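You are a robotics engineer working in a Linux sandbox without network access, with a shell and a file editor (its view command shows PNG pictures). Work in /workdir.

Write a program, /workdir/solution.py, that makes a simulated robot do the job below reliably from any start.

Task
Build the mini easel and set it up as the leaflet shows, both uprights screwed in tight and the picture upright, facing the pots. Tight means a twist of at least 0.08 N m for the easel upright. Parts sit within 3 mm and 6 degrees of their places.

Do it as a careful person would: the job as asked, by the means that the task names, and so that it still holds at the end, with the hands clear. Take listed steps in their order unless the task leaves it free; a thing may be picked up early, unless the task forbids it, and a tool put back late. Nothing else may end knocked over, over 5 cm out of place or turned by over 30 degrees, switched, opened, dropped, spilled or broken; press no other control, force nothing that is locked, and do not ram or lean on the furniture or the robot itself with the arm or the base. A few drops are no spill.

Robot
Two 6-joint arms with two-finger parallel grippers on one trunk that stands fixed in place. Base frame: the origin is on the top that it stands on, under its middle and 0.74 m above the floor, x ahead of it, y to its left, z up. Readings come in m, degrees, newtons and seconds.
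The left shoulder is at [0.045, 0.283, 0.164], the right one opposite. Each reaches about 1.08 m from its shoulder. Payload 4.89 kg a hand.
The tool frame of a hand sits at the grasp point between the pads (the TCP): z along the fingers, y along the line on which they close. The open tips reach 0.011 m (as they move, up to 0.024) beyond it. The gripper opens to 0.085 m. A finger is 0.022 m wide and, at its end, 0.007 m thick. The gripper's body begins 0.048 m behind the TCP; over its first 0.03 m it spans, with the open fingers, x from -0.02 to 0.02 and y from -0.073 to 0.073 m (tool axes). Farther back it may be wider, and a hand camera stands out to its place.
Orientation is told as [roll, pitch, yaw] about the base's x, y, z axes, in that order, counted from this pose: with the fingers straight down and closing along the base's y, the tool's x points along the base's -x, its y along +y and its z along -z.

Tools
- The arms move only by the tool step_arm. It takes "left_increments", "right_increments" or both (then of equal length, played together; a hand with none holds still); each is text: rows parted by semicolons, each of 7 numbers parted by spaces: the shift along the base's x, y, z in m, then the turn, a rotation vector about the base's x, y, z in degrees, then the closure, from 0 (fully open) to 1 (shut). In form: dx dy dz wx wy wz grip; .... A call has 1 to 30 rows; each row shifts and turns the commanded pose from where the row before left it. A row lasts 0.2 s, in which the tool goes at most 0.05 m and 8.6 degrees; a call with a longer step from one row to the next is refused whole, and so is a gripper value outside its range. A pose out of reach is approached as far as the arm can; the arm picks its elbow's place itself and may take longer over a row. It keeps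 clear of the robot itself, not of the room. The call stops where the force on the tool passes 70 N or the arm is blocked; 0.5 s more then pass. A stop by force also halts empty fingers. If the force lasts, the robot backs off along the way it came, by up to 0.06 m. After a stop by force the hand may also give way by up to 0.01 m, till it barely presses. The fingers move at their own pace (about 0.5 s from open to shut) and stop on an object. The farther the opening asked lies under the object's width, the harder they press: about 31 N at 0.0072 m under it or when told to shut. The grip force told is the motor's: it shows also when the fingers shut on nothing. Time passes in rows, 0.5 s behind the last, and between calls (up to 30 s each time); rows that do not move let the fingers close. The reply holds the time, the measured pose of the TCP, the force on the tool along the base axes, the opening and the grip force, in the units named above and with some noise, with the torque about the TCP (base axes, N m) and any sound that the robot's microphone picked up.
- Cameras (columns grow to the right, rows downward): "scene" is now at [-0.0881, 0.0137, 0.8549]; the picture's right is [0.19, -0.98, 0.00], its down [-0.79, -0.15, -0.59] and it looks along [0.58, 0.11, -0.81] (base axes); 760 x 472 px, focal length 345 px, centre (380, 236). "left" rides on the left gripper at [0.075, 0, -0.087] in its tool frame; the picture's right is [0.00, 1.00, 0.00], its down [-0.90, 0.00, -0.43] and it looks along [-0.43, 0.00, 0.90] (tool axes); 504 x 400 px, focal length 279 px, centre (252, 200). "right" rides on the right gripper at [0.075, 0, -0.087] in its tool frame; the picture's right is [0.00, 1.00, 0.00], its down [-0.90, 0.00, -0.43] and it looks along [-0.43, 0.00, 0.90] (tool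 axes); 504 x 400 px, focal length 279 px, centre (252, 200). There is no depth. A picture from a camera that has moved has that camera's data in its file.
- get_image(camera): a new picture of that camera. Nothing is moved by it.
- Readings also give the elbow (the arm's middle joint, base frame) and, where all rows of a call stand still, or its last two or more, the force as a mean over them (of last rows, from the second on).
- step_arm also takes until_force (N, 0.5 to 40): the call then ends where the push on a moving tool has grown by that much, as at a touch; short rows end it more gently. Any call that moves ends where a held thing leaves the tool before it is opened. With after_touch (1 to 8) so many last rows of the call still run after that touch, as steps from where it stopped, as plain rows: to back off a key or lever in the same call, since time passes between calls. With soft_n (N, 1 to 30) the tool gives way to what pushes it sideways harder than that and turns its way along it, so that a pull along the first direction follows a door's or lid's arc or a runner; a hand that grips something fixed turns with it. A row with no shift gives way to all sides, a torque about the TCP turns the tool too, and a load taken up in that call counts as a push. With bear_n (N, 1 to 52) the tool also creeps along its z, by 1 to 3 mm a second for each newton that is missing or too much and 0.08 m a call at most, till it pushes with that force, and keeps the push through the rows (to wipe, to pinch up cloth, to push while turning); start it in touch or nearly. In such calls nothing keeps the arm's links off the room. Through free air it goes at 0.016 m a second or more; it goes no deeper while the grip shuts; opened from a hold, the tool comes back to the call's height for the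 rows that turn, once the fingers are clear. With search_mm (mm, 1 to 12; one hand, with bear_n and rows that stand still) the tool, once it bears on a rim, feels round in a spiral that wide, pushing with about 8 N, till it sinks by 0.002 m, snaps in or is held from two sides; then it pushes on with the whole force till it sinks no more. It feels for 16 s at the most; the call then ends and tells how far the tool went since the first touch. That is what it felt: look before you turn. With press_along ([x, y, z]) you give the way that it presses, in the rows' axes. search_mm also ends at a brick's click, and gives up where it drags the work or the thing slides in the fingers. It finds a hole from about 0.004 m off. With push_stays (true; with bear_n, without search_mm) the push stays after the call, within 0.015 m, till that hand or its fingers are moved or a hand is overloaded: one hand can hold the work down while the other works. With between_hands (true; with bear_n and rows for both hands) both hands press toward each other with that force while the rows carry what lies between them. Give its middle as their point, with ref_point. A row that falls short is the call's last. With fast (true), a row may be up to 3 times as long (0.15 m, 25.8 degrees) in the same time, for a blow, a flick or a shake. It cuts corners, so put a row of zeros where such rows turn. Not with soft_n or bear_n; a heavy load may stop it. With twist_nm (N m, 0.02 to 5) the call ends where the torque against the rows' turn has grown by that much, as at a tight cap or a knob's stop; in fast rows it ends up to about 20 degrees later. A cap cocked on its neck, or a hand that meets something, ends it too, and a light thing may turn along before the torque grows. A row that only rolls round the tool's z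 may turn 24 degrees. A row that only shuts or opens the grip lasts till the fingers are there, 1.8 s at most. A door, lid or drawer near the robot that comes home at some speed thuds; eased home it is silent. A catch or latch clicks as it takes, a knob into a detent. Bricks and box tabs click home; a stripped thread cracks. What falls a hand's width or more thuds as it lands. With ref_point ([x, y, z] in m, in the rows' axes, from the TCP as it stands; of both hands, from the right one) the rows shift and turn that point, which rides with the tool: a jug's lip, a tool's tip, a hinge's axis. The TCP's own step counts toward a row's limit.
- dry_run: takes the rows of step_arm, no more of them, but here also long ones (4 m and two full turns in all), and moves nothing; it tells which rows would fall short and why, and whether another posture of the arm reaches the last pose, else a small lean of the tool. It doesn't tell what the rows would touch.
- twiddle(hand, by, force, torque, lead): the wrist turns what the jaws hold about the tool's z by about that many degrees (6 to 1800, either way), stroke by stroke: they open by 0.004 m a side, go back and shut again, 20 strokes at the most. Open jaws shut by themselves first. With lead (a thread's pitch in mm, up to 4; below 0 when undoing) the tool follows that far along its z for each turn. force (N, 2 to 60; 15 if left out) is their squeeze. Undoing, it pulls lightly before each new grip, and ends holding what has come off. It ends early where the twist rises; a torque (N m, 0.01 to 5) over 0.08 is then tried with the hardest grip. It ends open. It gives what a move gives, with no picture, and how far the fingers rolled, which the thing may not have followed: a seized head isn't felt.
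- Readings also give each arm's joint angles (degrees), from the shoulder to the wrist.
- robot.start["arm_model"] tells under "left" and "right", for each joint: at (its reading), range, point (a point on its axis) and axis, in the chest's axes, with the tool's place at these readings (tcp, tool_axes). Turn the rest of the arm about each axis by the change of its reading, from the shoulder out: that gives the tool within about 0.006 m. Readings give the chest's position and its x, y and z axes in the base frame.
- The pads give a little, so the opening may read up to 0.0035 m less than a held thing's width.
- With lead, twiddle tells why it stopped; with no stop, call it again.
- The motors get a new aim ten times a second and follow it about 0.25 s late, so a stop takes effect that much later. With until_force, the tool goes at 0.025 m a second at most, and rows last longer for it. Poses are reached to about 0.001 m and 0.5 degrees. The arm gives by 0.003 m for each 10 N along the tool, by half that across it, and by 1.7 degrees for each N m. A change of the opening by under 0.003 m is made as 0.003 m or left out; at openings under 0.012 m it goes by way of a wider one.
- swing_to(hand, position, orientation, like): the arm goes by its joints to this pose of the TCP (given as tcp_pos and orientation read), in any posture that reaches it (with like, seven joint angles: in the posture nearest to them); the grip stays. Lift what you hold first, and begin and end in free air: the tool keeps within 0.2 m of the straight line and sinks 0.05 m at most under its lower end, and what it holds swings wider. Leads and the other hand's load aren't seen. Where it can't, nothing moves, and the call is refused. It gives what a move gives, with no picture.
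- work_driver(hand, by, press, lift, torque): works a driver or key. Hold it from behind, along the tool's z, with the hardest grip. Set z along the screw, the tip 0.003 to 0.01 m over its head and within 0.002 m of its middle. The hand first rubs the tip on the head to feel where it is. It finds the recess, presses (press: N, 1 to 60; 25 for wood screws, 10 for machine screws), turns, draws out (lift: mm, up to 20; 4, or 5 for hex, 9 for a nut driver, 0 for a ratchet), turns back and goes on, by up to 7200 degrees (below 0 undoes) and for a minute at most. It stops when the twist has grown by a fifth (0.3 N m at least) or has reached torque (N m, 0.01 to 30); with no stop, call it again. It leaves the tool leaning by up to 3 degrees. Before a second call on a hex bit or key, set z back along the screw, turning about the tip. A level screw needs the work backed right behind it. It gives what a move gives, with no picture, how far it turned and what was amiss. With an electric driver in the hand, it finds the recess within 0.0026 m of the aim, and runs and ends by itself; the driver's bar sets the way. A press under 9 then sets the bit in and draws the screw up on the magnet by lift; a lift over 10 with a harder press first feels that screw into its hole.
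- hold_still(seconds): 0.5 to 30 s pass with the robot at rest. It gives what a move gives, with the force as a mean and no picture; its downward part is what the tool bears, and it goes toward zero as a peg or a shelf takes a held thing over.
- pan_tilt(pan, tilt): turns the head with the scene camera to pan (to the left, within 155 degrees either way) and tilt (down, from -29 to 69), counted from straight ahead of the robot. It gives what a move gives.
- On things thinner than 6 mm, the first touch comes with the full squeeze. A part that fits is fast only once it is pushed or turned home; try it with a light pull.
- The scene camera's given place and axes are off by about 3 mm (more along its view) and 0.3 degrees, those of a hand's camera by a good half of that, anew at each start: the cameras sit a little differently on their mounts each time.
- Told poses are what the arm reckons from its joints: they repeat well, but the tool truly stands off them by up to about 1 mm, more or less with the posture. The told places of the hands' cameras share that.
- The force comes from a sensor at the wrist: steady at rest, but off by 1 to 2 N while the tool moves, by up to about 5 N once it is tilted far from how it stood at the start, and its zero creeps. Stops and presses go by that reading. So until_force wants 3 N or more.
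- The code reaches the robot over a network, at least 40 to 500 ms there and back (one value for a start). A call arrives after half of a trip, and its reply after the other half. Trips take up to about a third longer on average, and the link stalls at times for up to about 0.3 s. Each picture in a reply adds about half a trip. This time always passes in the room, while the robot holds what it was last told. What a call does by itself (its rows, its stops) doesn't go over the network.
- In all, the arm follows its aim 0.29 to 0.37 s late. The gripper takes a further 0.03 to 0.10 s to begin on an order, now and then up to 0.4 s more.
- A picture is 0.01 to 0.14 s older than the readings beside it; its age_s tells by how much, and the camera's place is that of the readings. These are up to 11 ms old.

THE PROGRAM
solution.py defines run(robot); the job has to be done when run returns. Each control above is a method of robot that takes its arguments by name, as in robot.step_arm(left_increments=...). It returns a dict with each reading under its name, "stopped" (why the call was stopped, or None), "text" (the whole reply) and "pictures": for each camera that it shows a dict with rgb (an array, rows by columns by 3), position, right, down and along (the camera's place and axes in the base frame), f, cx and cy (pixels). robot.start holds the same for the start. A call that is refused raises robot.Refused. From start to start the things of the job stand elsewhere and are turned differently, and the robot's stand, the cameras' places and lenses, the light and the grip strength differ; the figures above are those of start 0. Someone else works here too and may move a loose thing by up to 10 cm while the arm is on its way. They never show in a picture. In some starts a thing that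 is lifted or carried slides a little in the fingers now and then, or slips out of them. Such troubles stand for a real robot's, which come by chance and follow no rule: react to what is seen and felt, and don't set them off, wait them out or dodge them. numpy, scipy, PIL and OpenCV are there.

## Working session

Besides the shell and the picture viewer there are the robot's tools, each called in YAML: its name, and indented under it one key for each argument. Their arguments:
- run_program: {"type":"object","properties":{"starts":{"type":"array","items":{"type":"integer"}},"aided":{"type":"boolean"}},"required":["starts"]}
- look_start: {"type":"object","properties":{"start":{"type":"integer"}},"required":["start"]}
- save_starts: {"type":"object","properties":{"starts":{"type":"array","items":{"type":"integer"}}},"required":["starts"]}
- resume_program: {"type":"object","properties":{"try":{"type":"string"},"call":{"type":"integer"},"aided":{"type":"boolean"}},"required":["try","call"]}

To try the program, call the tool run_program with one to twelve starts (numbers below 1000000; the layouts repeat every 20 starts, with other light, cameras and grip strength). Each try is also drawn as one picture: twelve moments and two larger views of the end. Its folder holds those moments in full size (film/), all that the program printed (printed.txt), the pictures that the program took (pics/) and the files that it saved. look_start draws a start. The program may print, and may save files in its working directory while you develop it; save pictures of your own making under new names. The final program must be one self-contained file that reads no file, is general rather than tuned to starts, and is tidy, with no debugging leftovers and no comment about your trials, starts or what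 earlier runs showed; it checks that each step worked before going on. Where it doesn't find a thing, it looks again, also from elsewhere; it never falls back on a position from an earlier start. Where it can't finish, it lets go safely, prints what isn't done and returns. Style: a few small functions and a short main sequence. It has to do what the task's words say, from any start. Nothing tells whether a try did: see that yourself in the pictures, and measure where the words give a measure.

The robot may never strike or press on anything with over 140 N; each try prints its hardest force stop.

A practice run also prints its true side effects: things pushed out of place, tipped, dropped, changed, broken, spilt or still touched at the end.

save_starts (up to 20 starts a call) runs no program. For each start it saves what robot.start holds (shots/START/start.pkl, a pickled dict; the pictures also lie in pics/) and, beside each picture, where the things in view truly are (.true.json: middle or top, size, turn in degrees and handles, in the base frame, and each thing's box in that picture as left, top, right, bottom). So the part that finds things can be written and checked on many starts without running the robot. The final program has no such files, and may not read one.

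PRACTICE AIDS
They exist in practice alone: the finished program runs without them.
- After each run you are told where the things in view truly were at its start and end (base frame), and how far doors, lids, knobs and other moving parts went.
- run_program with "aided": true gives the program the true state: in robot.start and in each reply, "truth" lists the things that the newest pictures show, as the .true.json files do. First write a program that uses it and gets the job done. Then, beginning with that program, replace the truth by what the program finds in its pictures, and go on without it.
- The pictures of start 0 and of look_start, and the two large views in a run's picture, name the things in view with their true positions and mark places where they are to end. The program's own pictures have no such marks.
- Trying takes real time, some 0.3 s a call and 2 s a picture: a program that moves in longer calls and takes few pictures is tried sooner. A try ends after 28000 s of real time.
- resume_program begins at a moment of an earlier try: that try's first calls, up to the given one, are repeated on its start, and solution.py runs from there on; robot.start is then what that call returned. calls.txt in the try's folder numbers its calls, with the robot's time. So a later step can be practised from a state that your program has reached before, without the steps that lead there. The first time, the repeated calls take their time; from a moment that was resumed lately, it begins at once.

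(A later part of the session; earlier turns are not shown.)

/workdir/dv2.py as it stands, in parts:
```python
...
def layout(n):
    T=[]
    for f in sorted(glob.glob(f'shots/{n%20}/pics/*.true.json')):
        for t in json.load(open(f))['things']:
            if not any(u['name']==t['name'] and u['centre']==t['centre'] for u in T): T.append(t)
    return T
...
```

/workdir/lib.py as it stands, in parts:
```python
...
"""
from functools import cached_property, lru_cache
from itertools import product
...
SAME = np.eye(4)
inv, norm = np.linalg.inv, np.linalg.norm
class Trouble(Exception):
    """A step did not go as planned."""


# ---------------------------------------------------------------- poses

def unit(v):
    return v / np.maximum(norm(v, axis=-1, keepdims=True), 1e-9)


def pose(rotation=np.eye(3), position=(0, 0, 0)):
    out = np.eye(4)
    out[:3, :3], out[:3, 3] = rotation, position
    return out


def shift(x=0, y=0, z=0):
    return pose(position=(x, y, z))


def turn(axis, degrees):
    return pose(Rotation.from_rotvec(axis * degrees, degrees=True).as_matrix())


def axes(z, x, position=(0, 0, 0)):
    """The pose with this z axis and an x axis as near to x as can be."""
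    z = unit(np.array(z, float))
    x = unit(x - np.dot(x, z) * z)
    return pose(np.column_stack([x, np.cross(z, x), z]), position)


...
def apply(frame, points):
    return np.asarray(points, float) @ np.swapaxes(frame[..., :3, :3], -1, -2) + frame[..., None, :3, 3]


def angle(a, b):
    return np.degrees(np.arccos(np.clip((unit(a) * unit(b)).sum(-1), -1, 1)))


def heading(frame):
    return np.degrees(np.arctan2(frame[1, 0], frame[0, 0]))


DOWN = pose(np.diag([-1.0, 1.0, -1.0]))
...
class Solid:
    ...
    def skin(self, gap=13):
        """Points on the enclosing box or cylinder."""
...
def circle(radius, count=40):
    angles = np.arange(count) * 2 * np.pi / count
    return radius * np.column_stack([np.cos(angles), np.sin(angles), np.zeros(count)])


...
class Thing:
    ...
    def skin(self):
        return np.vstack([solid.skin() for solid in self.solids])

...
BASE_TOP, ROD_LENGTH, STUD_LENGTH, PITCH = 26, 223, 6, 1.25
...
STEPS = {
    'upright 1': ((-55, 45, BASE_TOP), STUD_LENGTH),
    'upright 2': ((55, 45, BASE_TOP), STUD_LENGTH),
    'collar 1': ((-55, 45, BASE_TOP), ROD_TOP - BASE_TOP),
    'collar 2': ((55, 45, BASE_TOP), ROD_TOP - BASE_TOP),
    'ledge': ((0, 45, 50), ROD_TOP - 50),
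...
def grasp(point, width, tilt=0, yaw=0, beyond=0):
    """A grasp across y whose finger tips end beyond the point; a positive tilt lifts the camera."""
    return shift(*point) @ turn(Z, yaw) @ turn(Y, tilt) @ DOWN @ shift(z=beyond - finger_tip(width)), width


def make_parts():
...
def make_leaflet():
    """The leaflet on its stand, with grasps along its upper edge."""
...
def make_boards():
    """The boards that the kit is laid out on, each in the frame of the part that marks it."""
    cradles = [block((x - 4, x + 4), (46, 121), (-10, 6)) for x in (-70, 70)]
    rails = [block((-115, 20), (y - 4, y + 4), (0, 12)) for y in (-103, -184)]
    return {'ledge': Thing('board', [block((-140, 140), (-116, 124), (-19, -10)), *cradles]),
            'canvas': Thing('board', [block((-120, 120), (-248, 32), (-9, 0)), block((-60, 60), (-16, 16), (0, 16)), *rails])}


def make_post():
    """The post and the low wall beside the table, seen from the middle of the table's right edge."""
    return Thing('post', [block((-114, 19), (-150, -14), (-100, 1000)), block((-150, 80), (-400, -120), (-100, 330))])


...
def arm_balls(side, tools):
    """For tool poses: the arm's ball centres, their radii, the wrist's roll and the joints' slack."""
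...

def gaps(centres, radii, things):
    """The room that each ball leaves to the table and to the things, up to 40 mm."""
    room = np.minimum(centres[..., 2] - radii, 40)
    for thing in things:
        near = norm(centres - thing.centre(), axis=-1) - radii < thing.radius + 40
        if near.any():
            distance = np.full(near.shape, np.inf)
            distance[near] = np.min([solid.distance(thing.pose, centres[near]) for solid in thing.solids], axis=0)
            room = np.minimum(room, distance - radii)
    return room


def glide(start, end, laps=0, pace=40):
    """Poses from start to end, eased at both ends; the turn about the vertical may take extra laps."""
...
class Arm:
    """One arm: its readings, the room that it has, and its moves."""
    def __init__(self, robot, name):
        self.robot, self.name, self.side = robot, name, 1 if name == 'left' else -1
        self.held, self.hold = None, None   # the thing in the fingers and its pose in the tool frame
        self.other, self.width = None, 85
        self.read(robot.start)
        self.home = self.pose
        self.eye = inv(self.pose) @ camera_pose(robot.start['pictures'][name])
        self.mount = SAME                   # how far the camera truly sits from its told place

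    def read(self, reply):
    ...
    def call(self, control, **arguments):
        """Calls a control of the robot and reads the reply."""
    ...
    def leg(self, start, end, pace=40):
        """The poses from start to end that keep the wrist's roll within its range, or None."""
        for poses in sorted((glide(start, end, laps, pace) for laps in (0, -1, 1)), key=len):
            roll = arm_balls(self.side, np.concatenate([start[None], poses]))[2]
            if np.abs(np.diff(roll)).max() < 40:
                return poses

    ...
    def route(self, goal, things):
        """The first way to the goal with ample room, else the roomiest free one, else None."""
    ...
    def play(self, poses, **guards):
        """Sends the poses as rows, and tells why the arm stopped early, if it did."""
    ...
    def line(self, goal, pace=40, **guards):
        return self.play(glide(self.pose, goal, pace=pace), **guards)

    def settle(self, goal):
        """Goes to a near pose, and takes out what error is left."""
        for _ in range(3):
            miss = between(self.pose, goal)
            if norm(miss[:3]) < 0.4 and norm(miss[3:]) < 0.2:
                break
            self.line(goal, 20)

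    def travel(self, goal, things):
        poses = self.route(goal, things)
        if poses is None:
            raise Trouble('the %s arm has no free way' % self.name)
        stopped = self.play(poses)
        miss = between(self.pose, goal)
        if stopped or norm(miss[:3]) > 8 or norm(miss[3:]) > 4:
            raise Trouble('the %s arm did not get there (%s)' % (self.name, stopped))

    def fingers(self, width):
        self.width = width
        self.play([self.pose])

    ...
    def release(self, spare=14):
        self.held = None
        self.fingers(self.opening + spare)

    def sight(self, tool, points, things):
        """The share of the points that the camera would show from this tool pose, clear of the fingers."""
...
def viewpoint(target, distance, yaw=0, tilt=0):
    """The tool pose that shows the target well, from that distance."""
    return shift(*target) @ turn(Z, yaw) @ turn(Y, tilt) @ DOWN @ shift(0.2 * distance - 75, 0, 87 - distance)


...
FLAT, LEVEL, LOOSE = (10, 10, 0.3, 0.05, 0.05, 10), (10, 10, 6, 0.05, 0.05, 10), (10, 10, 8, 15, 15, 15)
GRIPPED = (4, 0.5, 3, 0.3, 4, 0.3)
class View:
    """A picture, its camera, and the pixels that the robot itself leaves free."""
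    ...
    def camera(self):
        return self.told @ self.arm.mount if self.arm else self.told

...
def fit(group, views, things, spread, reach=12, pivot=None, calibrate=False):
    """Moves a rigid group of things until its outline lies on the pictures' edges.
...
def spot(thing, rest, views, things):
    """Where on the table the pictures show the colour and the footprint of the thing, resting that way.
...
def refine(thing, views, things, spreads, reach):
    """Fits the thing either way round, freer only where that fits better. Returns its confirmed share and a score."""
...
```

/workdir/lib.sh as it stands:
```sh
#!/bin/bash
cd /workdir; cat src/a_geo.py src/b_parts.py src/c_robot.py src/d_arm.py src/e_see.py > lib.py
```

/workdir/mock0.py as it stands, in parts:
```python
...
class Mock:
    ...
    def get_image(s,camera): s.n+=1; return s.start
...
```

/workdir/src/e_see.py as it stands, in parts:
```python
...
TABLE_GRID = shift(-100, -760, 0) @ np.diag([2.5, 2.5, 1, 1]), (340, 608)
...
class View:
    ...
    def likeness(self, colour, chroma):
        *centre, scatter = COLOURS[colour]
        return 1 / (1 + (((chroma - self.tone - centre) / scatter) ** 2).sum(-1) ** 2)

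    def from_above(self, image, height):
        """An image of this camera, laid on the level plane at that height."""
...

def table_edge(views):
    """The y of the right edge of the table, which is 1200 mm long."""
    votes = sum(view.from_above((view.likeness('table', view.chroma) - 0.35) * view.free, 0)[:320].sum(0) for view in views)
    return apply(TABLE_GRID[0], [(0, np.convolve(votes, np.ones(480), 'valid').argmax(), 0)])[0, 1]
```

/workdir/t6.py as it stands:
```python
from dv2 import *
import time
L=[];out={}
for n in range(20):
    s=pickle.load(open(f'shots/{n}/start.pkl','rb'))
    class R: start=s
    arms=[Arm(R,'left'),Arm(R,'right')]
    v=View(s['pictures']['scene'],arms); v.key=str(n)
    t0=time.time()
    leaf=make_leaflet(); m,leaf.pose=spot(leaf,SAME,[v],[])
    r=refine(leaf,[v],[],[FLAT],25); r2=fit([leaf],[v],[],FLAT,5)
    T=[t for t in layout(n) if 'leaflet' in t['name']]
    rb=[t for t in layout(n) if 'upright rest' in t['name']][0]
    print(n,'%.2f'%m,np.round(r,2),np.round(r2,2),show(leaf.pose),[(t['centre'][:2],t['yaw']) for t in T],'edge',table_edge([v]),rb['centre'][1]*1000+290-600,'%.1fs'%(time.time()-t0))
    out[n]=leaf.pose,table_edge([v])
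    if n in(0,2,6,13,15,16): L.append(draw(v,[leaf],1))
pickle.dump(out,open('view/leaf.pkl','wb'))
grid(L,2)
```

View /workdir/view/a.png

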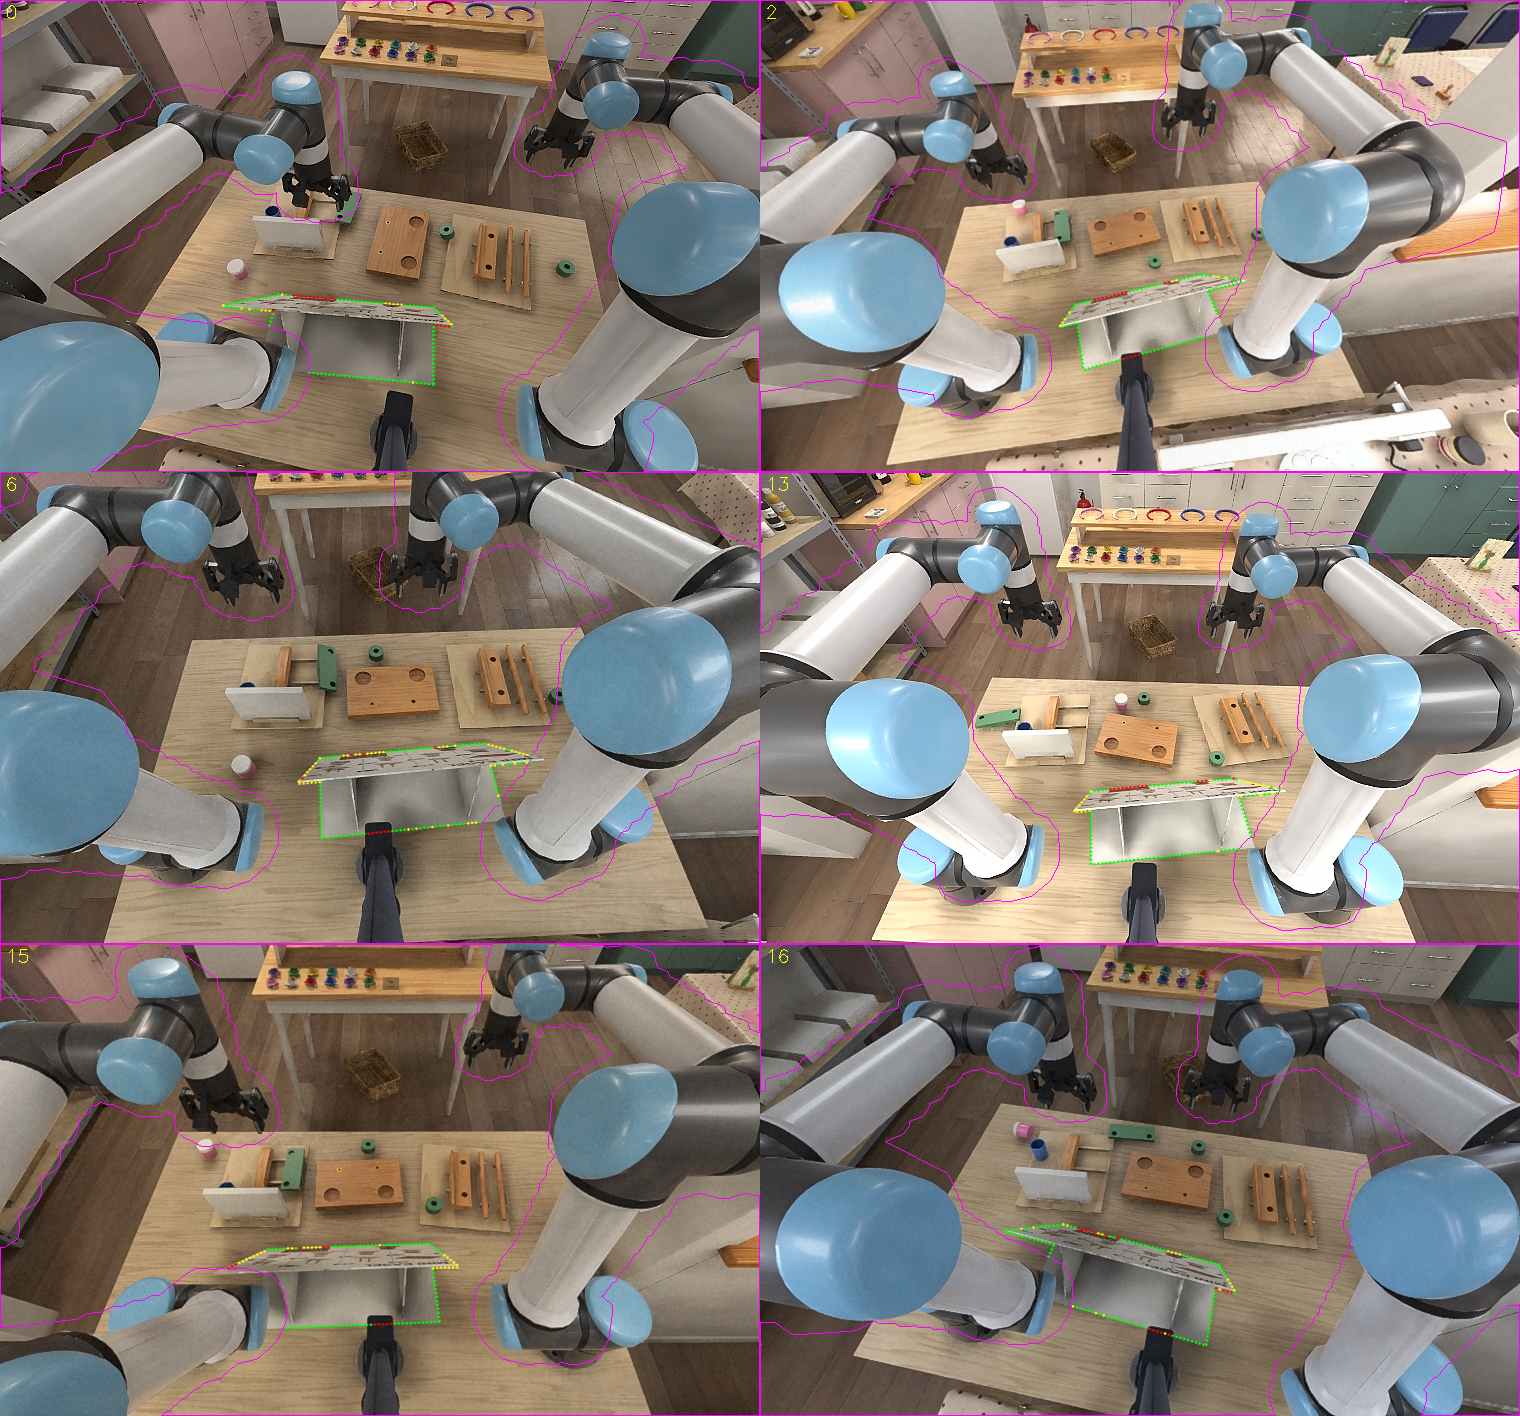

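```bash
cd /workdir; python - <<'E'
p='/workdir/src/e_see.py'; s=open(p).read()
i=s.index('def table_edge')
s=s[:i]+'''def table_edge(view):
    """The y of the right edge of the table, which is 1200 mm long and lighter than the floor."""
    green, like = view.rgb[..., 1], view.likeness('table', view.chroma)
    light = green > 0.7 * np.median(view.from_above(green, 0)[170:310, 150:450])
    votes = view.from_above((light * (0.3 + (like > 0.1)) - 0.5) * view.free, 0)[10:320].sum(0)
    return apply(TABLE_GRID[0], [(0, np.convolve(votes, np.ones(480), 'valid').argmax(), 0)])[0, 1]
'''
open(p,'w').write(s)
E
./lib.sh; sed -i 's/table_edge(\[v\])/table_edge(v)/g' t6.py; python t6.py | sed 's/.*edge/edge/' | tr '\n' ';'
```

```text
edge -500.0 -506.0 0.9s;edge -652.5 -655.0 0.9s;edge -602.5 -600.0 0.9s;edge -647.5 -650.0 0.9s;edge -597.5 -600.0 0.9s;edge -700.0 -707.0 0.9s;edge -655.0 -650.0 0.9s;edge -592.5 -606.0 0.9s;edge -707.5 -705.0 1.0s;edge -607.5 -605.0 0.9s;edge -652.5 -650.0 1.1s;edge -652.5 -654.0 1.0s;edge -645.0 -650.0 1.0s;edge -597.5 -606.0 1.0s;edge -650.0 -650.0 1.0s;edge -547.5 -550.0 1.0s;edge -545.0 -550.0 0.9s;edge -595.0 -600.0 0.9s;edge -705.0 -699.0 0.9s;edge -545.0 -555.0 0.9s;
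```

```bash
cd /workdir; cat > src/f_bench.py <<'E'


# ---------------------------------------------------------------- finding things

class Bench:
    """The two arms, and all that is known of the table."""

    def __init__(self, robot):
        self.robot, self.arms = robot, (Arm(robot, 'left'), Arm(robot, 'right'))
        self.arms[0].other, self.arms[1].other = self.arms[::-1]
        self.parts, self.leaflet, self.fixtures = make_parts(), make_leaflet(), []
        self.base, self.tones = self.parts['base'], {}
        self.seats = {}   # the parts that are built in, with their poses on the base

    def things(self, *but):
        return [thing for thing in (self.leaflet, *self.parts.values(), *self.fixtures)
                if thing.pose is not None and thing not in but]

    def loose(self):
        held = [arm.held for arm in self.arms]
        return [thing for thing in (self.leaflet, *self.parts.values()) if thing not in self.seats and thing not in held]

    def holder(self, part):
        return next((arm for arm in self.arms if arm.held is part), None)

    def picture(self, arm=None):
        name = arm.name if arm else 'scene'
        view = View(self.robot.get_image(camera=name)['pictures'][name], self.arms, arm, self.tones.get(name))
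        self.tones[name] = view.tone
        return view

    def go(self, arm, goals, margin=10):
        """Takes the arm to the first of these poses that has room and a free way, and tells whether there was one."""
        load = apply(arm.hold, arm.held.skin) if arm.held else None
        for goal in goals:
            if arm.room(goal, self.things(arm.held), load=load)[0] > margin and arm.travel(goal, self.things()):
                return True
        return False

    def park(self, arm):
        """Takes the arm to a high place on its own side, from where it overlooks that half of the table."""
        if not np.allclose(arm.pose, arm.home, atol=0.05):
            if self.go(arm, [viewpoint((x, arm.side * y, 0), 470, 0, 12) for y in (330, 260, 190) for x in (480, 430)]):
                arm.home = arm.pose

    def reach(self, arm, goals, margin=10):
        """Like go, with the other arm out of the way first."""
        self.park(arm.other)
        if not self.go(arm, goals, margin):
            raise NoRoom('the %s arm has no free way' % arm.name)

    def reseat(self):
        for part, seat in self.seats.items():
            part.pose = None if self.base.pose is None else self.base.pose @ seat

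    def search(self, thing, views):
        """Finds a thing anywhere on the table, or leaves its pose None."""
        best = 0, None
        for rest in thing.rests:
            match, thing.pose = spot(thing, rest, views, self.things(thing))
            if match > 0.3:
                spreads = [FLAT] if thing in (self.base, self.leaflet) else [LEVEL, LOOSE]
                support, score = refine(thing, views, self.things(), spreads, 12 + thing.radius / 20)
                if support > 0.6 and score + match > best[0]:
                    best = score + match, thing.pose
                if support > 0.85 and match > 0.5:
                    break
        thing.pose = best[1]

    def update(self, views):
        """Forgets the things that are not where they were, and searches for all that are missing."""
        for thing in self.loose():
            if thing.pose is not None and fit([thing], views, self.things(), FLAT, 4)[0] < 0.55:
                thing.pose = None
        self.reseat()
        for thing in self.loose():
            if thing.pose is None:
                self.search(thing, views)
                self.reseat()

    def survey(self, *wanted):
        """Looks over the table, and from other places as long as something is missing."""
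        for arm in self.arms:
            self.park(arm)
        views = [self.picture(arm) for arm in (*self.arms, None)]
        self.update(views)
        for (x, y), arm in product([(500, 100), (320, 350), (560, 480), (640, 200)], self.arms):
            if any(thing.pose is None for thing in self.loose()):
                self.park(arm.other)
                if self.go(arm, [viewpoint((x, arm.side * y, 0), 440, yaw, 12) for yaw in (0, 60, -60, 120, -120)]):
                    views += [self.picture(arm), self.picture()]
                    self.update(views)
        for thing in wanted:
            if thing.pose is None:
                raise Trouble('the %s is nowhere to be seen' % thing.name)

    def look(self, arm, thing, count):
        """Close pictures of a thing, from well apart directions."""
        centre, points, views = thing.centre(), apply(thing.pose, thing.skin[::5]), []
        tools = np.array([viewpoint(centre, distance + thing.radius, yaw, tilt)
                          for distance in (150, 230) for yaw in range(0, 360, 30) for tilt in (-15, 40)])
        tools = tools[arm.room(tools, self.things(), beside=arm.other.home) > 20]
        if not len(tools):
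            raise NoRoom('the %s arm cannot get a view of the %s' % (arm.name, thing.name))
        rays = (tools @ arm.eye)[:, :3, 3] - centre
        worth = [arm.sight(tool, points, self.things(thing)) for tool in tools] - norm(rays, axis=1) / 400
        rolls = arm_balls(arm.side, tools)[2]
        for _ in range(count):
            effort = np.abs(rolls - arm_balls(arm.side, arm.pose[None])[2]) + angle(tools[:, :3, 2], arm.pose[:3, 2])
            self.reach(arm, tools[np.argsort(effort / 500 - worth)[:8]])
            views.append(self.picture(arm))
            worth += np.minimum(angle(rays, views[-1].camera[:3, 3] - centre), 40) / 40
        return views

    def measure(self, arm, part):
        """Measures a loose part from close by."""
        views = self.look(arm, part, 2)
        refine(part, views, self.things(), [LEVEL, LOOSE], 8)
        if refine(part, views, self.things(), [LEVEL, LOOSE], 2)[0] < 0.7:
            part.pose = None
            raise Trouble('the %s is not where it was' % part.name)
        part.pose = shift(z=max(0, -apply(part.pose, part.corners)[:, 2].min())) @ part.pose

    def measure_easel(self, views):
        group = [self.base] + [part for part in self.seats if 'upright' in part.name]
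        for reach in (6, 2):
            support = fit(group, views, self.things(*[arm.held for arm in self.arms]), FLAT, reach)[0]
            self.reseat()
        if support < 0.6:
            raise Trouble('the easel is not where it was')

    def measure_hold(self, arm):
        """Measures how the held thing sits in the fingers. Returns the picture, with that thing masked out."""
        view, thing = self.picture(arm), arm.held
        for reach in (6, 2):
            support = fit([thing], [view], [], GRIPPED, reach, pivot=arm.pose @ shift(z=10))[0]
        if support < 0.6:
            raise BadHold('the %s has moved in the fingers' % thing.name)
        arm.hold, view.free = inv(arm.pose) @ thing.pose, view.without([thing], 4)
        return view

    def calibrate(self, arm):
        """Corrects the camera's mount by pictures of the base from three sides."""
        views = []
        for yaw in (90, -90, 170 * arm.side):
            self.reach(arm, [viewpoint(self.base.centre(), distance, yaw + off) for off in (0, 25, -25) for distance in (280, 340)])
            views.append(self.picture(arm))
        refine(self.base, views, self.things(), [FLAT], 8)
        if fit([self.base], views, self.things(), FLAT, 4, calibrate=True)[0] < 0.7:
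            arm.mount = SAME
            raise Trouble('the base is not where it was')

    def take_stock(self):
        """The first look: the leaflet and the table's edge, then all the parts and their boards."""
        view, post = self.picture(), make_post()
        post.pose = shift(310, table_edge(view))
        self.fixtures, self.edge = [post], post.pose[1, 3]
        self.update([view])
        self.survey(self.leaflet, self.base)
        for name, board in make_boards().items():
            if self.parts[name].pose is not None:
                marker = self.parts[name].pose
                board.pose = shift(*marker[:2, 3], -board.corners[:, 2].min()) @ turn(Z, heading(marker))
                self.fixtures.append(board)
E
cat > src/g_handle.py <<'E'


# ---------------------------------------------------------------- handling things

LIFT = 70 * Z


def ease(bench, arm, part, tools, way, opening, beside=None):
    """For each tool pose, how well the arm can come in from that far along the way (-inf where it cannot)."""
    steps = np.array([shift(*way * share) for share in np.linspace(0, 1, int(norm(way) / 30) + 2)])
    beside = arm.other.home if beside is None else beside
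    room = arm.room(steps[:, None] @ tools, bench.things(part), opening, beside=beside, snug=True)
    room = room.reshape(len(steps), -1).min(0)
    strain = 0.04 * angle(tools[:, :3, 2], -Z) + 0.01 * np.abs(arm_balls(arm.side, tools)[2])
    return np.where(room > 0, np.minimum(room, 18) - strain, -np.inf)


def placings(bench, arm, part, hold, width):
    """The tool poses that put the part, held so, in its place, and how well each goes."""
    place, height = STEPS[part.name]
    tools = bench.base.pose @ shift(*place) @ part.twins @ inv(hold)
    return tools, ease(bench, arm, part, tools, (height + 30) * Z, width + 14)


def plan_pick(bench, part):
    """The best arm, grasp, width and opening to take the part so that it can also be built in."""
    best = -np.inf, None
    for arm, (tool, width) in product(bench.arms, part.grasps):
        placing = 0 if 'upright' in part.name else placings(bench, arm, part, inv(tool), width)[1].max()
        for spare in (18, 10) if placing > -np.inf else ():
            scores = ease(bench, arm, part, part.pose @ part.twins @ tool, LIFT, width + spare)
            score = placing + scores.max() + spare / 2 + arm.side * np.clip(part.centre()[1] / 50, -4, 4)
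            if score > best[0]:
                best = score, (arm, part.twins[scores.argmax()] @ tool, width, width + spare)
    if best[1] is None:
        raise NoRoom('no grasp of the %s has room' % part.name)
    return best[1]


def close_in(bench, arm, thing, tool, width, way, spread):
    """From the start of the way in: has a last look at the thing, feels its way to it and grips it."""
    view, start = bench.picture(arm), arm.pose
    for reach in (5, 2):
        support = fit([thing], [view], bench.things(), spread, reach)[0]
    if support < 0.6:
        raise Trouble('the %s has moved' % thing.name)
    goal = thing.pose @ tool
    arm.line(shift(*way * 0.7) @ goal)
    arm.play(np.concatenate([glide(arm.pose, shift(*unit(way) * 12) @ goal), glide(shift(*unit(way) * 12) @ goal, goal, pace=3)]),
             until_force=6)
    if norm(arm.pose[:3, 3] - goal[:3, 3]) < 4 and arm.take(thing, width):
        return
    arm.fingers(width + 18)
    arm.line(start, 15)
    raise Trouble('the fingers missed the %s' % thing.name)


def fetch(bench, part):
    """Measures a loose part and picks it up."""
    if part.pose is None:
        bench.survey(part)
    bench.measure(bench.arms[int(part.centre()[1] < 0)], part)
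    arm, tool, width, arm.width = plan_pick(bench, part)
    bench.reach(arm, [shift(*LIFT) @ part.pose @ tool], 0)
    close_in(bench, arm, part, tool, width, LIFT, FLAT)
    arm.line(shift(*LIFT) @ arm.pose, 15)


def aim(bench, arm, part, twin):
    """Brings the held part over its place and measures both. Returns the tool pose that puts it home."""
    place, height = STEPS[part.name]

    def home():
        return bench.base.pose @ shift(*place) @ twin @ inv(arm.hold)

    points = apply(bench.base.pose, bench.base.skin[bench.base.skin[:, 2] == BASE_TOP][::4] + Z)
    aside = [shift(*circle(120, 8)[k] + (height + rise) * Z) @ home() for rise in (50, 120) for k in range(8)]
    bench.reach(arm, sorted(aside, key=lambda tool: -round(arm.sight(tool, points, bench.things()), 1)))
    views = [bench.measure_hold(arm)]
    bench.measure_easel(views)
    bench.reach(arm, [shift(z=height + 15) @ home()], 0)
    views.append(bench.measure_hold(arm))
    bench.measure_easel(views)
    arm.settle(shift(z=height + 8) @ home())
    return home()


def lower(arm, home, height):
    """Lowers the held part until it meets something, gently at both ends. Returns how far it is from home."""
    for level, pace in ((height - 10, 3), (8, 20), (-3, 2)):
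        if level < arm.pose[2, 3] - home[2, 3] - 3 and arm.line(shift(z=level) @ home, pace, until_force=8):
            break
    return arm.pose[2, 3] - home[2, 3]


def build_in(bench, arm, part):
    """Puts the held part in its place and lets go."""
    height = STEPS[part.name][1]
    scores = placings(bench, arm, part, arm.hold, arm.opening)[1]
    if scores.max() == -np.inf:
        raise BadHold('the %s cannot be built in as it is held' % part.name)
    twin = part.twins[scores.argmax()]
    home = aim(bench, arm, part, twin)
    for offset in [0 * X, *circle(1.5, 4)]:
        arm.settle(shift(*offset + (height + 6) * Z) @ home)
        if lower(arm, shift(*offset) @ home, height) < 4.5:
            arm.release()
            arm.line(shift(z=height + 40) @ home, 20)
            return
        arm.line(shift(*offset + (height + 6) * Z) @ home, 15)
    arm.line(shift(z=height + 30) @ home, 15)
    raise Trouble('the %s does not go home' % part.name)


def hand_over(bench, giver, rod):
    """Passes a rod from the hand that has it by its middle to the other, which takes it by its top."""
    taker, along = giver.other, unit(np.array([0, -giver.side, 1]))
    tool, width = grasp((0, 0, ROD_LENGTH - 33), 16)
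    for x, y, z in product((580, 520, 640), (80, 0), (370, 420)):
        offer = axes((0, -giver.side, -1), along, (x, giver.side * y, z))
        scores = ease(bench, taker, rod, offer @ giver.hold @ rod.twins @ tool, 60 * along, 36, beside=offer)
        if scores.max() > 5 and bench.go(giver, [offer]):
            break
    else:
        raise NoRoom('the hands have no room to meet')
    bench.measure_hold(giver)
    tool, taker.width = rod.twins[scores.argmax()] @ tool, 36
    if not bench.go(taker, [shift(*60 * along) @ rod.pose @ tool]):
        raise NoRoom('the hands have no room to meet')
    close_in(bench, taker, rod, tool, width, 60 * along, (3, 3, 3, 0.3, 0.3, 0.3))
    giver.release(24)
    giver.line(giver.pose @ shift(z=-70), 20)


def start_thread(arm, rod, home):
    """Sets the stud on its socket, turns it two thirds round, and tries with a light pull whether it has caught."""
    start = arm.pose
    arm.call('hold_still', seconds=0.5)
    idle = arm.force[2]
    arm.line(home, 1.5, until_force=4)
    axis = shift(*rod.pose[:2, 3])
    arm.play([axis @ turn(Z, -8 * row) @ inv(axis) @ arm.pose for row in range(1, 31)], bear_n=4)
    turned = arm.pose
    arm.line(shift(z=3) @ turned, 1.5)
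    arm.call('hold_still', seconds=0.5)
    if arm.force[2] < idle - 1.5:
        arm.line(shift(z=1) @ turned, 2)
        return True
    arm.line(shift(z=start[2, 3] - turned[2, 3]) @ turned, 5)
    arm.play(arm.leg(arm.pose, start))
    return False


def screw_in(bench, arm, rod):
    """Screws the rod, held by its top, into its socket until it is tight."""
    tools, scores = placings(bench, arm, rod, arm.hold, 16)
    miss = np.abs(arm_balls(arm.side, tools)[2] + 120)
    if scores[miss.argmin()] == -np.inf:
        raise NoRoom('the %s arm has no room over the socket' % arm.name)
    home = aim(bench, arm, rod, rod.twins[miss.argmin()])
    for offset in [0 * X, *circle(1.5, 6)]:
        arm.settle(shift(*offset + (STUD_LENGTH + 5) * Z) @ home)
        if start_thread(arm, rod, shift(*offset) @ home):
            break
    else:
        arm.line(shift(z=40) @ arm.pose)
        raise Trouble('the thread of the %s does not catch' % rod.name)
    arm.held, arm.width = None, 30
    for _ in range(3):
        reply = arm.call('twiddle', hand=arm.name, by=1080, lead=PITCH, torque=0.12)
        tight = 'twist' in str(reply['stopped'])
        if tight:
            break
    arm.line(shift(z=60) @ arm.pose, 15)
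    if not tight:
        raise Trouble('the %s does not get tight' % rod.name)


def confirm(bench, arm, part):
    """Looks whether the part sits in its place, and counts it as built in if so."""
    seat = shift(*STEPS[part.name][0])
    part.pose = bench.base.pose @ seat
    views = bench.look(arm, part, 1)
    support = fit([part], views, bench.things(), (2, 2, 2, 1, 1, 1), 3)[0]
    if support < 0.5:
        part.pose = None
        raise Trouble('the %s is not in its place' % part.name)
    bench.seats[part] = seat
    bench.reseat()


def install(bench, part):
    """One step of the leaflet, from wherever the part is now."""
    if not bench.holder(part):
        fetch(bench, part)
    arm = bench.holder(part)
    if 'upright' not in part.name:
        build_in(bench, arm, part)
    else:
        if abs(arm.hold[2, 2]) < 0.7:
            hand_over(bench, arm, part)
        arm = bench.holder(part)
        screw_in(bench, arm, part)
    confirm(bench, arm, part)


def set_down(bench, arm):
    """Lays what the arm holds on a free spot of the table."""
    part, things = arm.held, bench.things(arm.held)
    spots = [np.array([x, y, 0]) for x in range(360, 660, 35) for y in np.arange(80, 1130, 35) + bench.edge]
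    for place in sorted(spots, key=lambda spot: norm(spot - part.centre())):
        for rest in part.rests:
            low = apply(rest, part.corners)[:, 2].min()
            middle = apply(rest, [part.middle])[0] * (1, 1, 0) + low * Z
            poses = np.array([shift(*place) @ turn(Z, yaw) @ shift(*-middle) @ rest for yaw in range(0, 360, 30)])
            points = apply(poses, part.skin)
            free = gaps(points + 20 * Z * 0, 0, things, table=False).min(1) > 15
            free &= (points[..., 0].max(1) < 700) & (np.abs(points[..., 1] - bench.edge - 600).max(1) < 590)
            if free.any():
                tools = (poses[free][:, None] @ part.twins @ inv(arm.hold)).reshape(-1, 4, 4)
                tools = tools[tools[:, 2, 2] < -0.3]
                scores = ease(bench, arm, part, tools, LIFT, arm.opening + 14) if len(tools) else np.array([-np.inf])
                if scores.max() > 0 and bench.go(arm, [shift(*LIFT) @ tools[scores.argmax()]]):
                    lower(arm, tools[scores.argmax()], 70)
                    arm.release()
                    arm.line(shift(*LIFT) @ arm.pose, 20)
                    return
    raise NoRoom('there is no free spot for the %s' % part.name)


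def slide_leaflet(bench, goal):
    """Takes the leaflet's stand by its upper edge and slides it over the table to the goal."""
    leaflet, best = bench.leaflet, (0, None)
    for arm in bench.arms:
        bench.park(arm)
    bench.update([bench.picture()])
    stations = glide(leaflet.pose, goal, pace=30)
    for arm, (tool, width) in product(bench.arms, leaflet.grasps):
        way = -60 * (leaflet.pose @ tool)[:3, 2]
        scores = [ease(bench, arm, leaflet, (frame @ tool)[None], way, 40)[0] for frame in (leaflet.pose, goal)]
        for frame in (leaflet.pose, stations[len(stations) // 2], goal):
            ghost = copy(leaflet)
            ghost.pose = frame
            links, sizes = arm_balls(arm.side, (frame @ tool)[None])[:2]
            scores.append(3 * gaps(links, sizes, [ghost]).min())
        if min(scores) - abs(tool[0, 3]) / 50 > best[0]:
            best = min(scores) - abs(tool[0, 3]) / 50, (arm, tool, width, way)
    if best[1] is None:
        raise NoRoom('the leaflet cannot be taken hold of')
    arm, tool, width, way = best[1]
    arm.width = 40
    bench.reach(arm, [shift(*way) @ leaflet.pose @ tool], 0)
    close_in(bench, arm, leaflet, tool, width, way, FLAT)
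    arm.line(goal @ inv(arm.hold), 10)
    arm.release(36)
    arm.line(arm.pose @ shift(z=-60), 15)
    bench.park(arm)
E
cat > src/h_main.py <<'E'


# ---------------------------------------------------------------- the job

def persist(bench, step, *arguments, tries=5):
    """Does a step, and after a mishap takes a new look at the table and tries again."""
    for attempt in range(tries):
        try:
            if attempt:
                bench.survey(bench.base)
            return step(*arguments)
        except Trouble as trouble:
            print('%s: %s' % (step.__name__, trouble))
            if attempt == tries - 1:
                raise
            for arm in bench.arms:
                if arm.held and (isinstance(trouble, BadHold) or attempt == 2):
                    set_down(bench, arm)


def cramped(bench):
    """Whether the leaflet keeps an arm from reaching out over its side of the table."""
    return any(arm.room(shift(520, arm.side * 450, 100) @ DOWN, [bench.leaflet])[0] < 0 for arm in bench.arms)


def run(robot):
    bench = Bench(robot)
    try:
        persist(bench, bench.take_stock)
        leaflet_place = bench.leaflet.pose
        moved = cramped(bench)
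        if moved:
            persist(bench, slide_leaflet, bench, shift(max(leaflet_place[0, 3], 200)) @ turn(Z, 90))
        for arm in bench.arms:
            persist(bench, bench.calibrate, arm)
        for name in STEPS:
            persist(bench, install, bench, bench.parts[name])
        if moved:
            persist(bench, slide_leaflet, bench, leaflet_place)
    except Trouble:
        print('Not done:', ', '.join(name for name in STEPS if bench.parts[name] not in bench.seats))
    for arm in bench.arms:
        bench.park(arm)
E
python - <<'E'
p='/workdir/src/a_geo.py'; s=open(p).read()
s=s.replace('''    """A step did not go as planned."""
''','''    """A step did not go as planned."""


class NoRoom(Trouble):
    """An arm has no room for what it should do."""


class BadHold(Trouble):
    """A thing sits in the fingers so that it has to be taken anew."""
''').replace('from functools','from copy import copy\nfrom functools')
open(p,'w').write(s)
p='/workdir/src/c_robot.py'; s=open(p).read()
s=s.replace('''def gaps(centres, radii, things):
    """The room that each ball leaves to the table and to the things, up to 40 mm."""
    room = np.minimum(centres[..., 2] - radii, 40)''','''def gaps(centres, radii, things, table=True):
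    """The room that each ball leaves to the things and the table, up to 40 mm."""
    room = np.minimum(centres[..., 2] - radii + (0 if table else 99), 40)''')
open(p,'w').write(s)
p='/workdir/src/d_arm.py'; s=open(p).read()
s=s.replace('''        poses = self.route(goal, things)
        if poses is None:
            raise Trouble('the %s arm has no free way' % self.name)
''','''        """Goes to the goal round the things, and tells whether there was a way."""
        poses = self.route(goal, things)
        if poses is None:
            return False
''').replace('''(self.name, stopped))
''','''(self.name, stopped))
        return True
''').replace("        self.home = self.pose\n","        self.home = shift(500, self.side * 330, 380) @ DOWN\n")
open(p,'w').write(s)
E
cat > lib.sh <<'E'
#!/bin/bash
cd /workdir; cat src/[a-h]_*.py > lib.py
E
./lib.sh
cat > mock.py <<'E'
"""kinematic mock: perception replaced by the truth"""
import sys,time,traceback
from dv2 import *
NAMES={'posy':'canvas','clamp':'clamp','crest':'crest','beaker':'beaker','tub':'tub','collar':'collar','ledge':'ledge','upright':'upright','base':'base'}
LEAF=pickle.load(open('view/leaf.pkl','rb'))
def true_poses(n,P):
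    out={'leaflet':LEAF[n][0]};cnt={}
    for t in layout(n):
        k=[v for a,v in NAMES.items() if a in t['name'] and 'board' not in t['name']]
        if not k: continue
        k=k[0]
        if k in('collar','upright'): cnt[k]=cnt.get(k,0)+1; k+=' %d'%cnt[k]
        R=turn(Z,t['yaw']) if 'upright' not in k else turn(Z,t['yaw']+90)@turn(Y,90)
        if t['tilt']>60 and 'upright' not in k: R=R@turn(Y,90)
        c=1000*np.array(t['centre'])
        if k=='clamp' and t['tilt']<12 and c[2]<13: R=R@turn(X,-9); c[2]=9.5
        out[k]=shift(*c)@R@shift(*-P[k].middle)
    return out
class Mock:
    class Refused(Exception): pass
    def __init__(s,n):
        s.start=pickle.load(open(f'shots/{n}/start.pkl','rb')); s.st=dict(s.start); s.t=0; s.n=0; s.calls=0; s.w=0; s.pull=0
    def step_arm(s,**kw):
        s.calls+=1
        for a in ('left','right'):
            if a+'_increments' in kw:
                for row in kw[a+'_increments'].split(';'):
                    r=np.array(row.split(),float); assert norm(r[:3])<=0.05 and norm(r[3:6])<=8.6,r
                    s.st[a+'_tcp_pos']=np.array(s.st[a+'_tcp_pos'])+r[:3]
                    s.st[a+'_orientation']=(Rotation.from_rotvec(r[3:6],degrees=True)*Rotation.from_euler('xyz',s.st[a+'_orientation'],degrees=True)).as_euler('xyz',degrees=True); s.t+=max(0.2,norm(r[:3])/0.025*('until_force' in kw))
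                    s.st[a+'_opening']=0.085*(1-r[6]) if r[6]<1 else s.w/1000
        s.pull=-5 if 'bear_n' in kw or s.pull==-5 and len(kw)==1 else 0
        s.t+=0.8; s.st['stopped']=None; return dict(s.st)
    def hold_still(s,seconds): s.t+=seconds; return dict(s.st,left_wrist_force=[0,0,s.pull],right_wrist_force=[0,0,s.pull])
    def twiddle(s,**k): s.t+=90; s.pull=0; s.st[k['hand']+'_opening']=0.025; return dict(s.st,stopped='the twist')
class V:
    def __init__(s,arm): s.camera=arm.pose@arm.eye if arm else SAME
    def without(s,*a): pass
def go(n,verbose=False):
    m=Mock(n); T=true_poses(n,make_parts()); t0=time.time(); notes=[]
    def picture(s,arm=None): m.n+=1; m.t+=0.4; return V(arm)
    def search(s,thing,views): thing.pose=T.get(thing.name)
    S.Bench.picture=picture; S.Bench.search=search; S.fit=lambda *a,**k:(1,1); S.refine=lambda *a,**k:(1,1); S.table_edge=lambda v:LEAF[n][1]
    def take(s,thing,width):
        m.w=width; z=s.pose[:3,2]; notes.append('%s:%s%d'%(thing.name[:4],s.name[0],angle(z,-Z))); return TAKE(s,thing,width)
    S.Arm.take=take
    try: S.run(m)
    except Exception: traceback.print_exc()
    print('==',n,'t %d pics %d calls %d cpu %d'%(m.t,m.n,m.calls,time.time()-t0),' '.join(notes),flush=True)
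TAKE=S.Arm.take
if __name__=='__main__':
    for n in map(int,sys.argv[1:]): go(n)
E
python mock.py 4 0 1
```

```text
install: no grasp of the clamp has room
install: no grasp of the clamp has room
install: no grasp of the clamp has room
install: no grasp of the clamp has room
install: no grasp of the clamp has room
Not done: clamp, crest, beaker, tub
== 4 t 642 pics 72 calls 149 cpu 5 upri:r0 upri:l44 upri:r0 upri:l45 coll:l54 coll:r54 ledg:r0 canv:l0
== 0 t 793 pics 78 calls 214 cpu 10 leaf:l29 upri:r0 upri:l44 upri:r0 upri:l44 coll:r54 coll:r55 ledg:r0 canv:l0 clam:l0 cres:l0 beak:l29 tub:l44 leaf:l30
install: no grasp of the clamp has room
install: no grasp of the clamp has room
install: no grasp of the clamp has room
install: no grasp of the clamp has room
install: no grasp of the clamp has room
Not done: clamp, crest, beaker, tub
== 1 t 695 pics 74 calls 158 cpu 7 leaf:l29 upri:r0 upri:l45 upri:r0 upri:l45 coll:r65 coll:r54 ledg:r0 canv:l0
```

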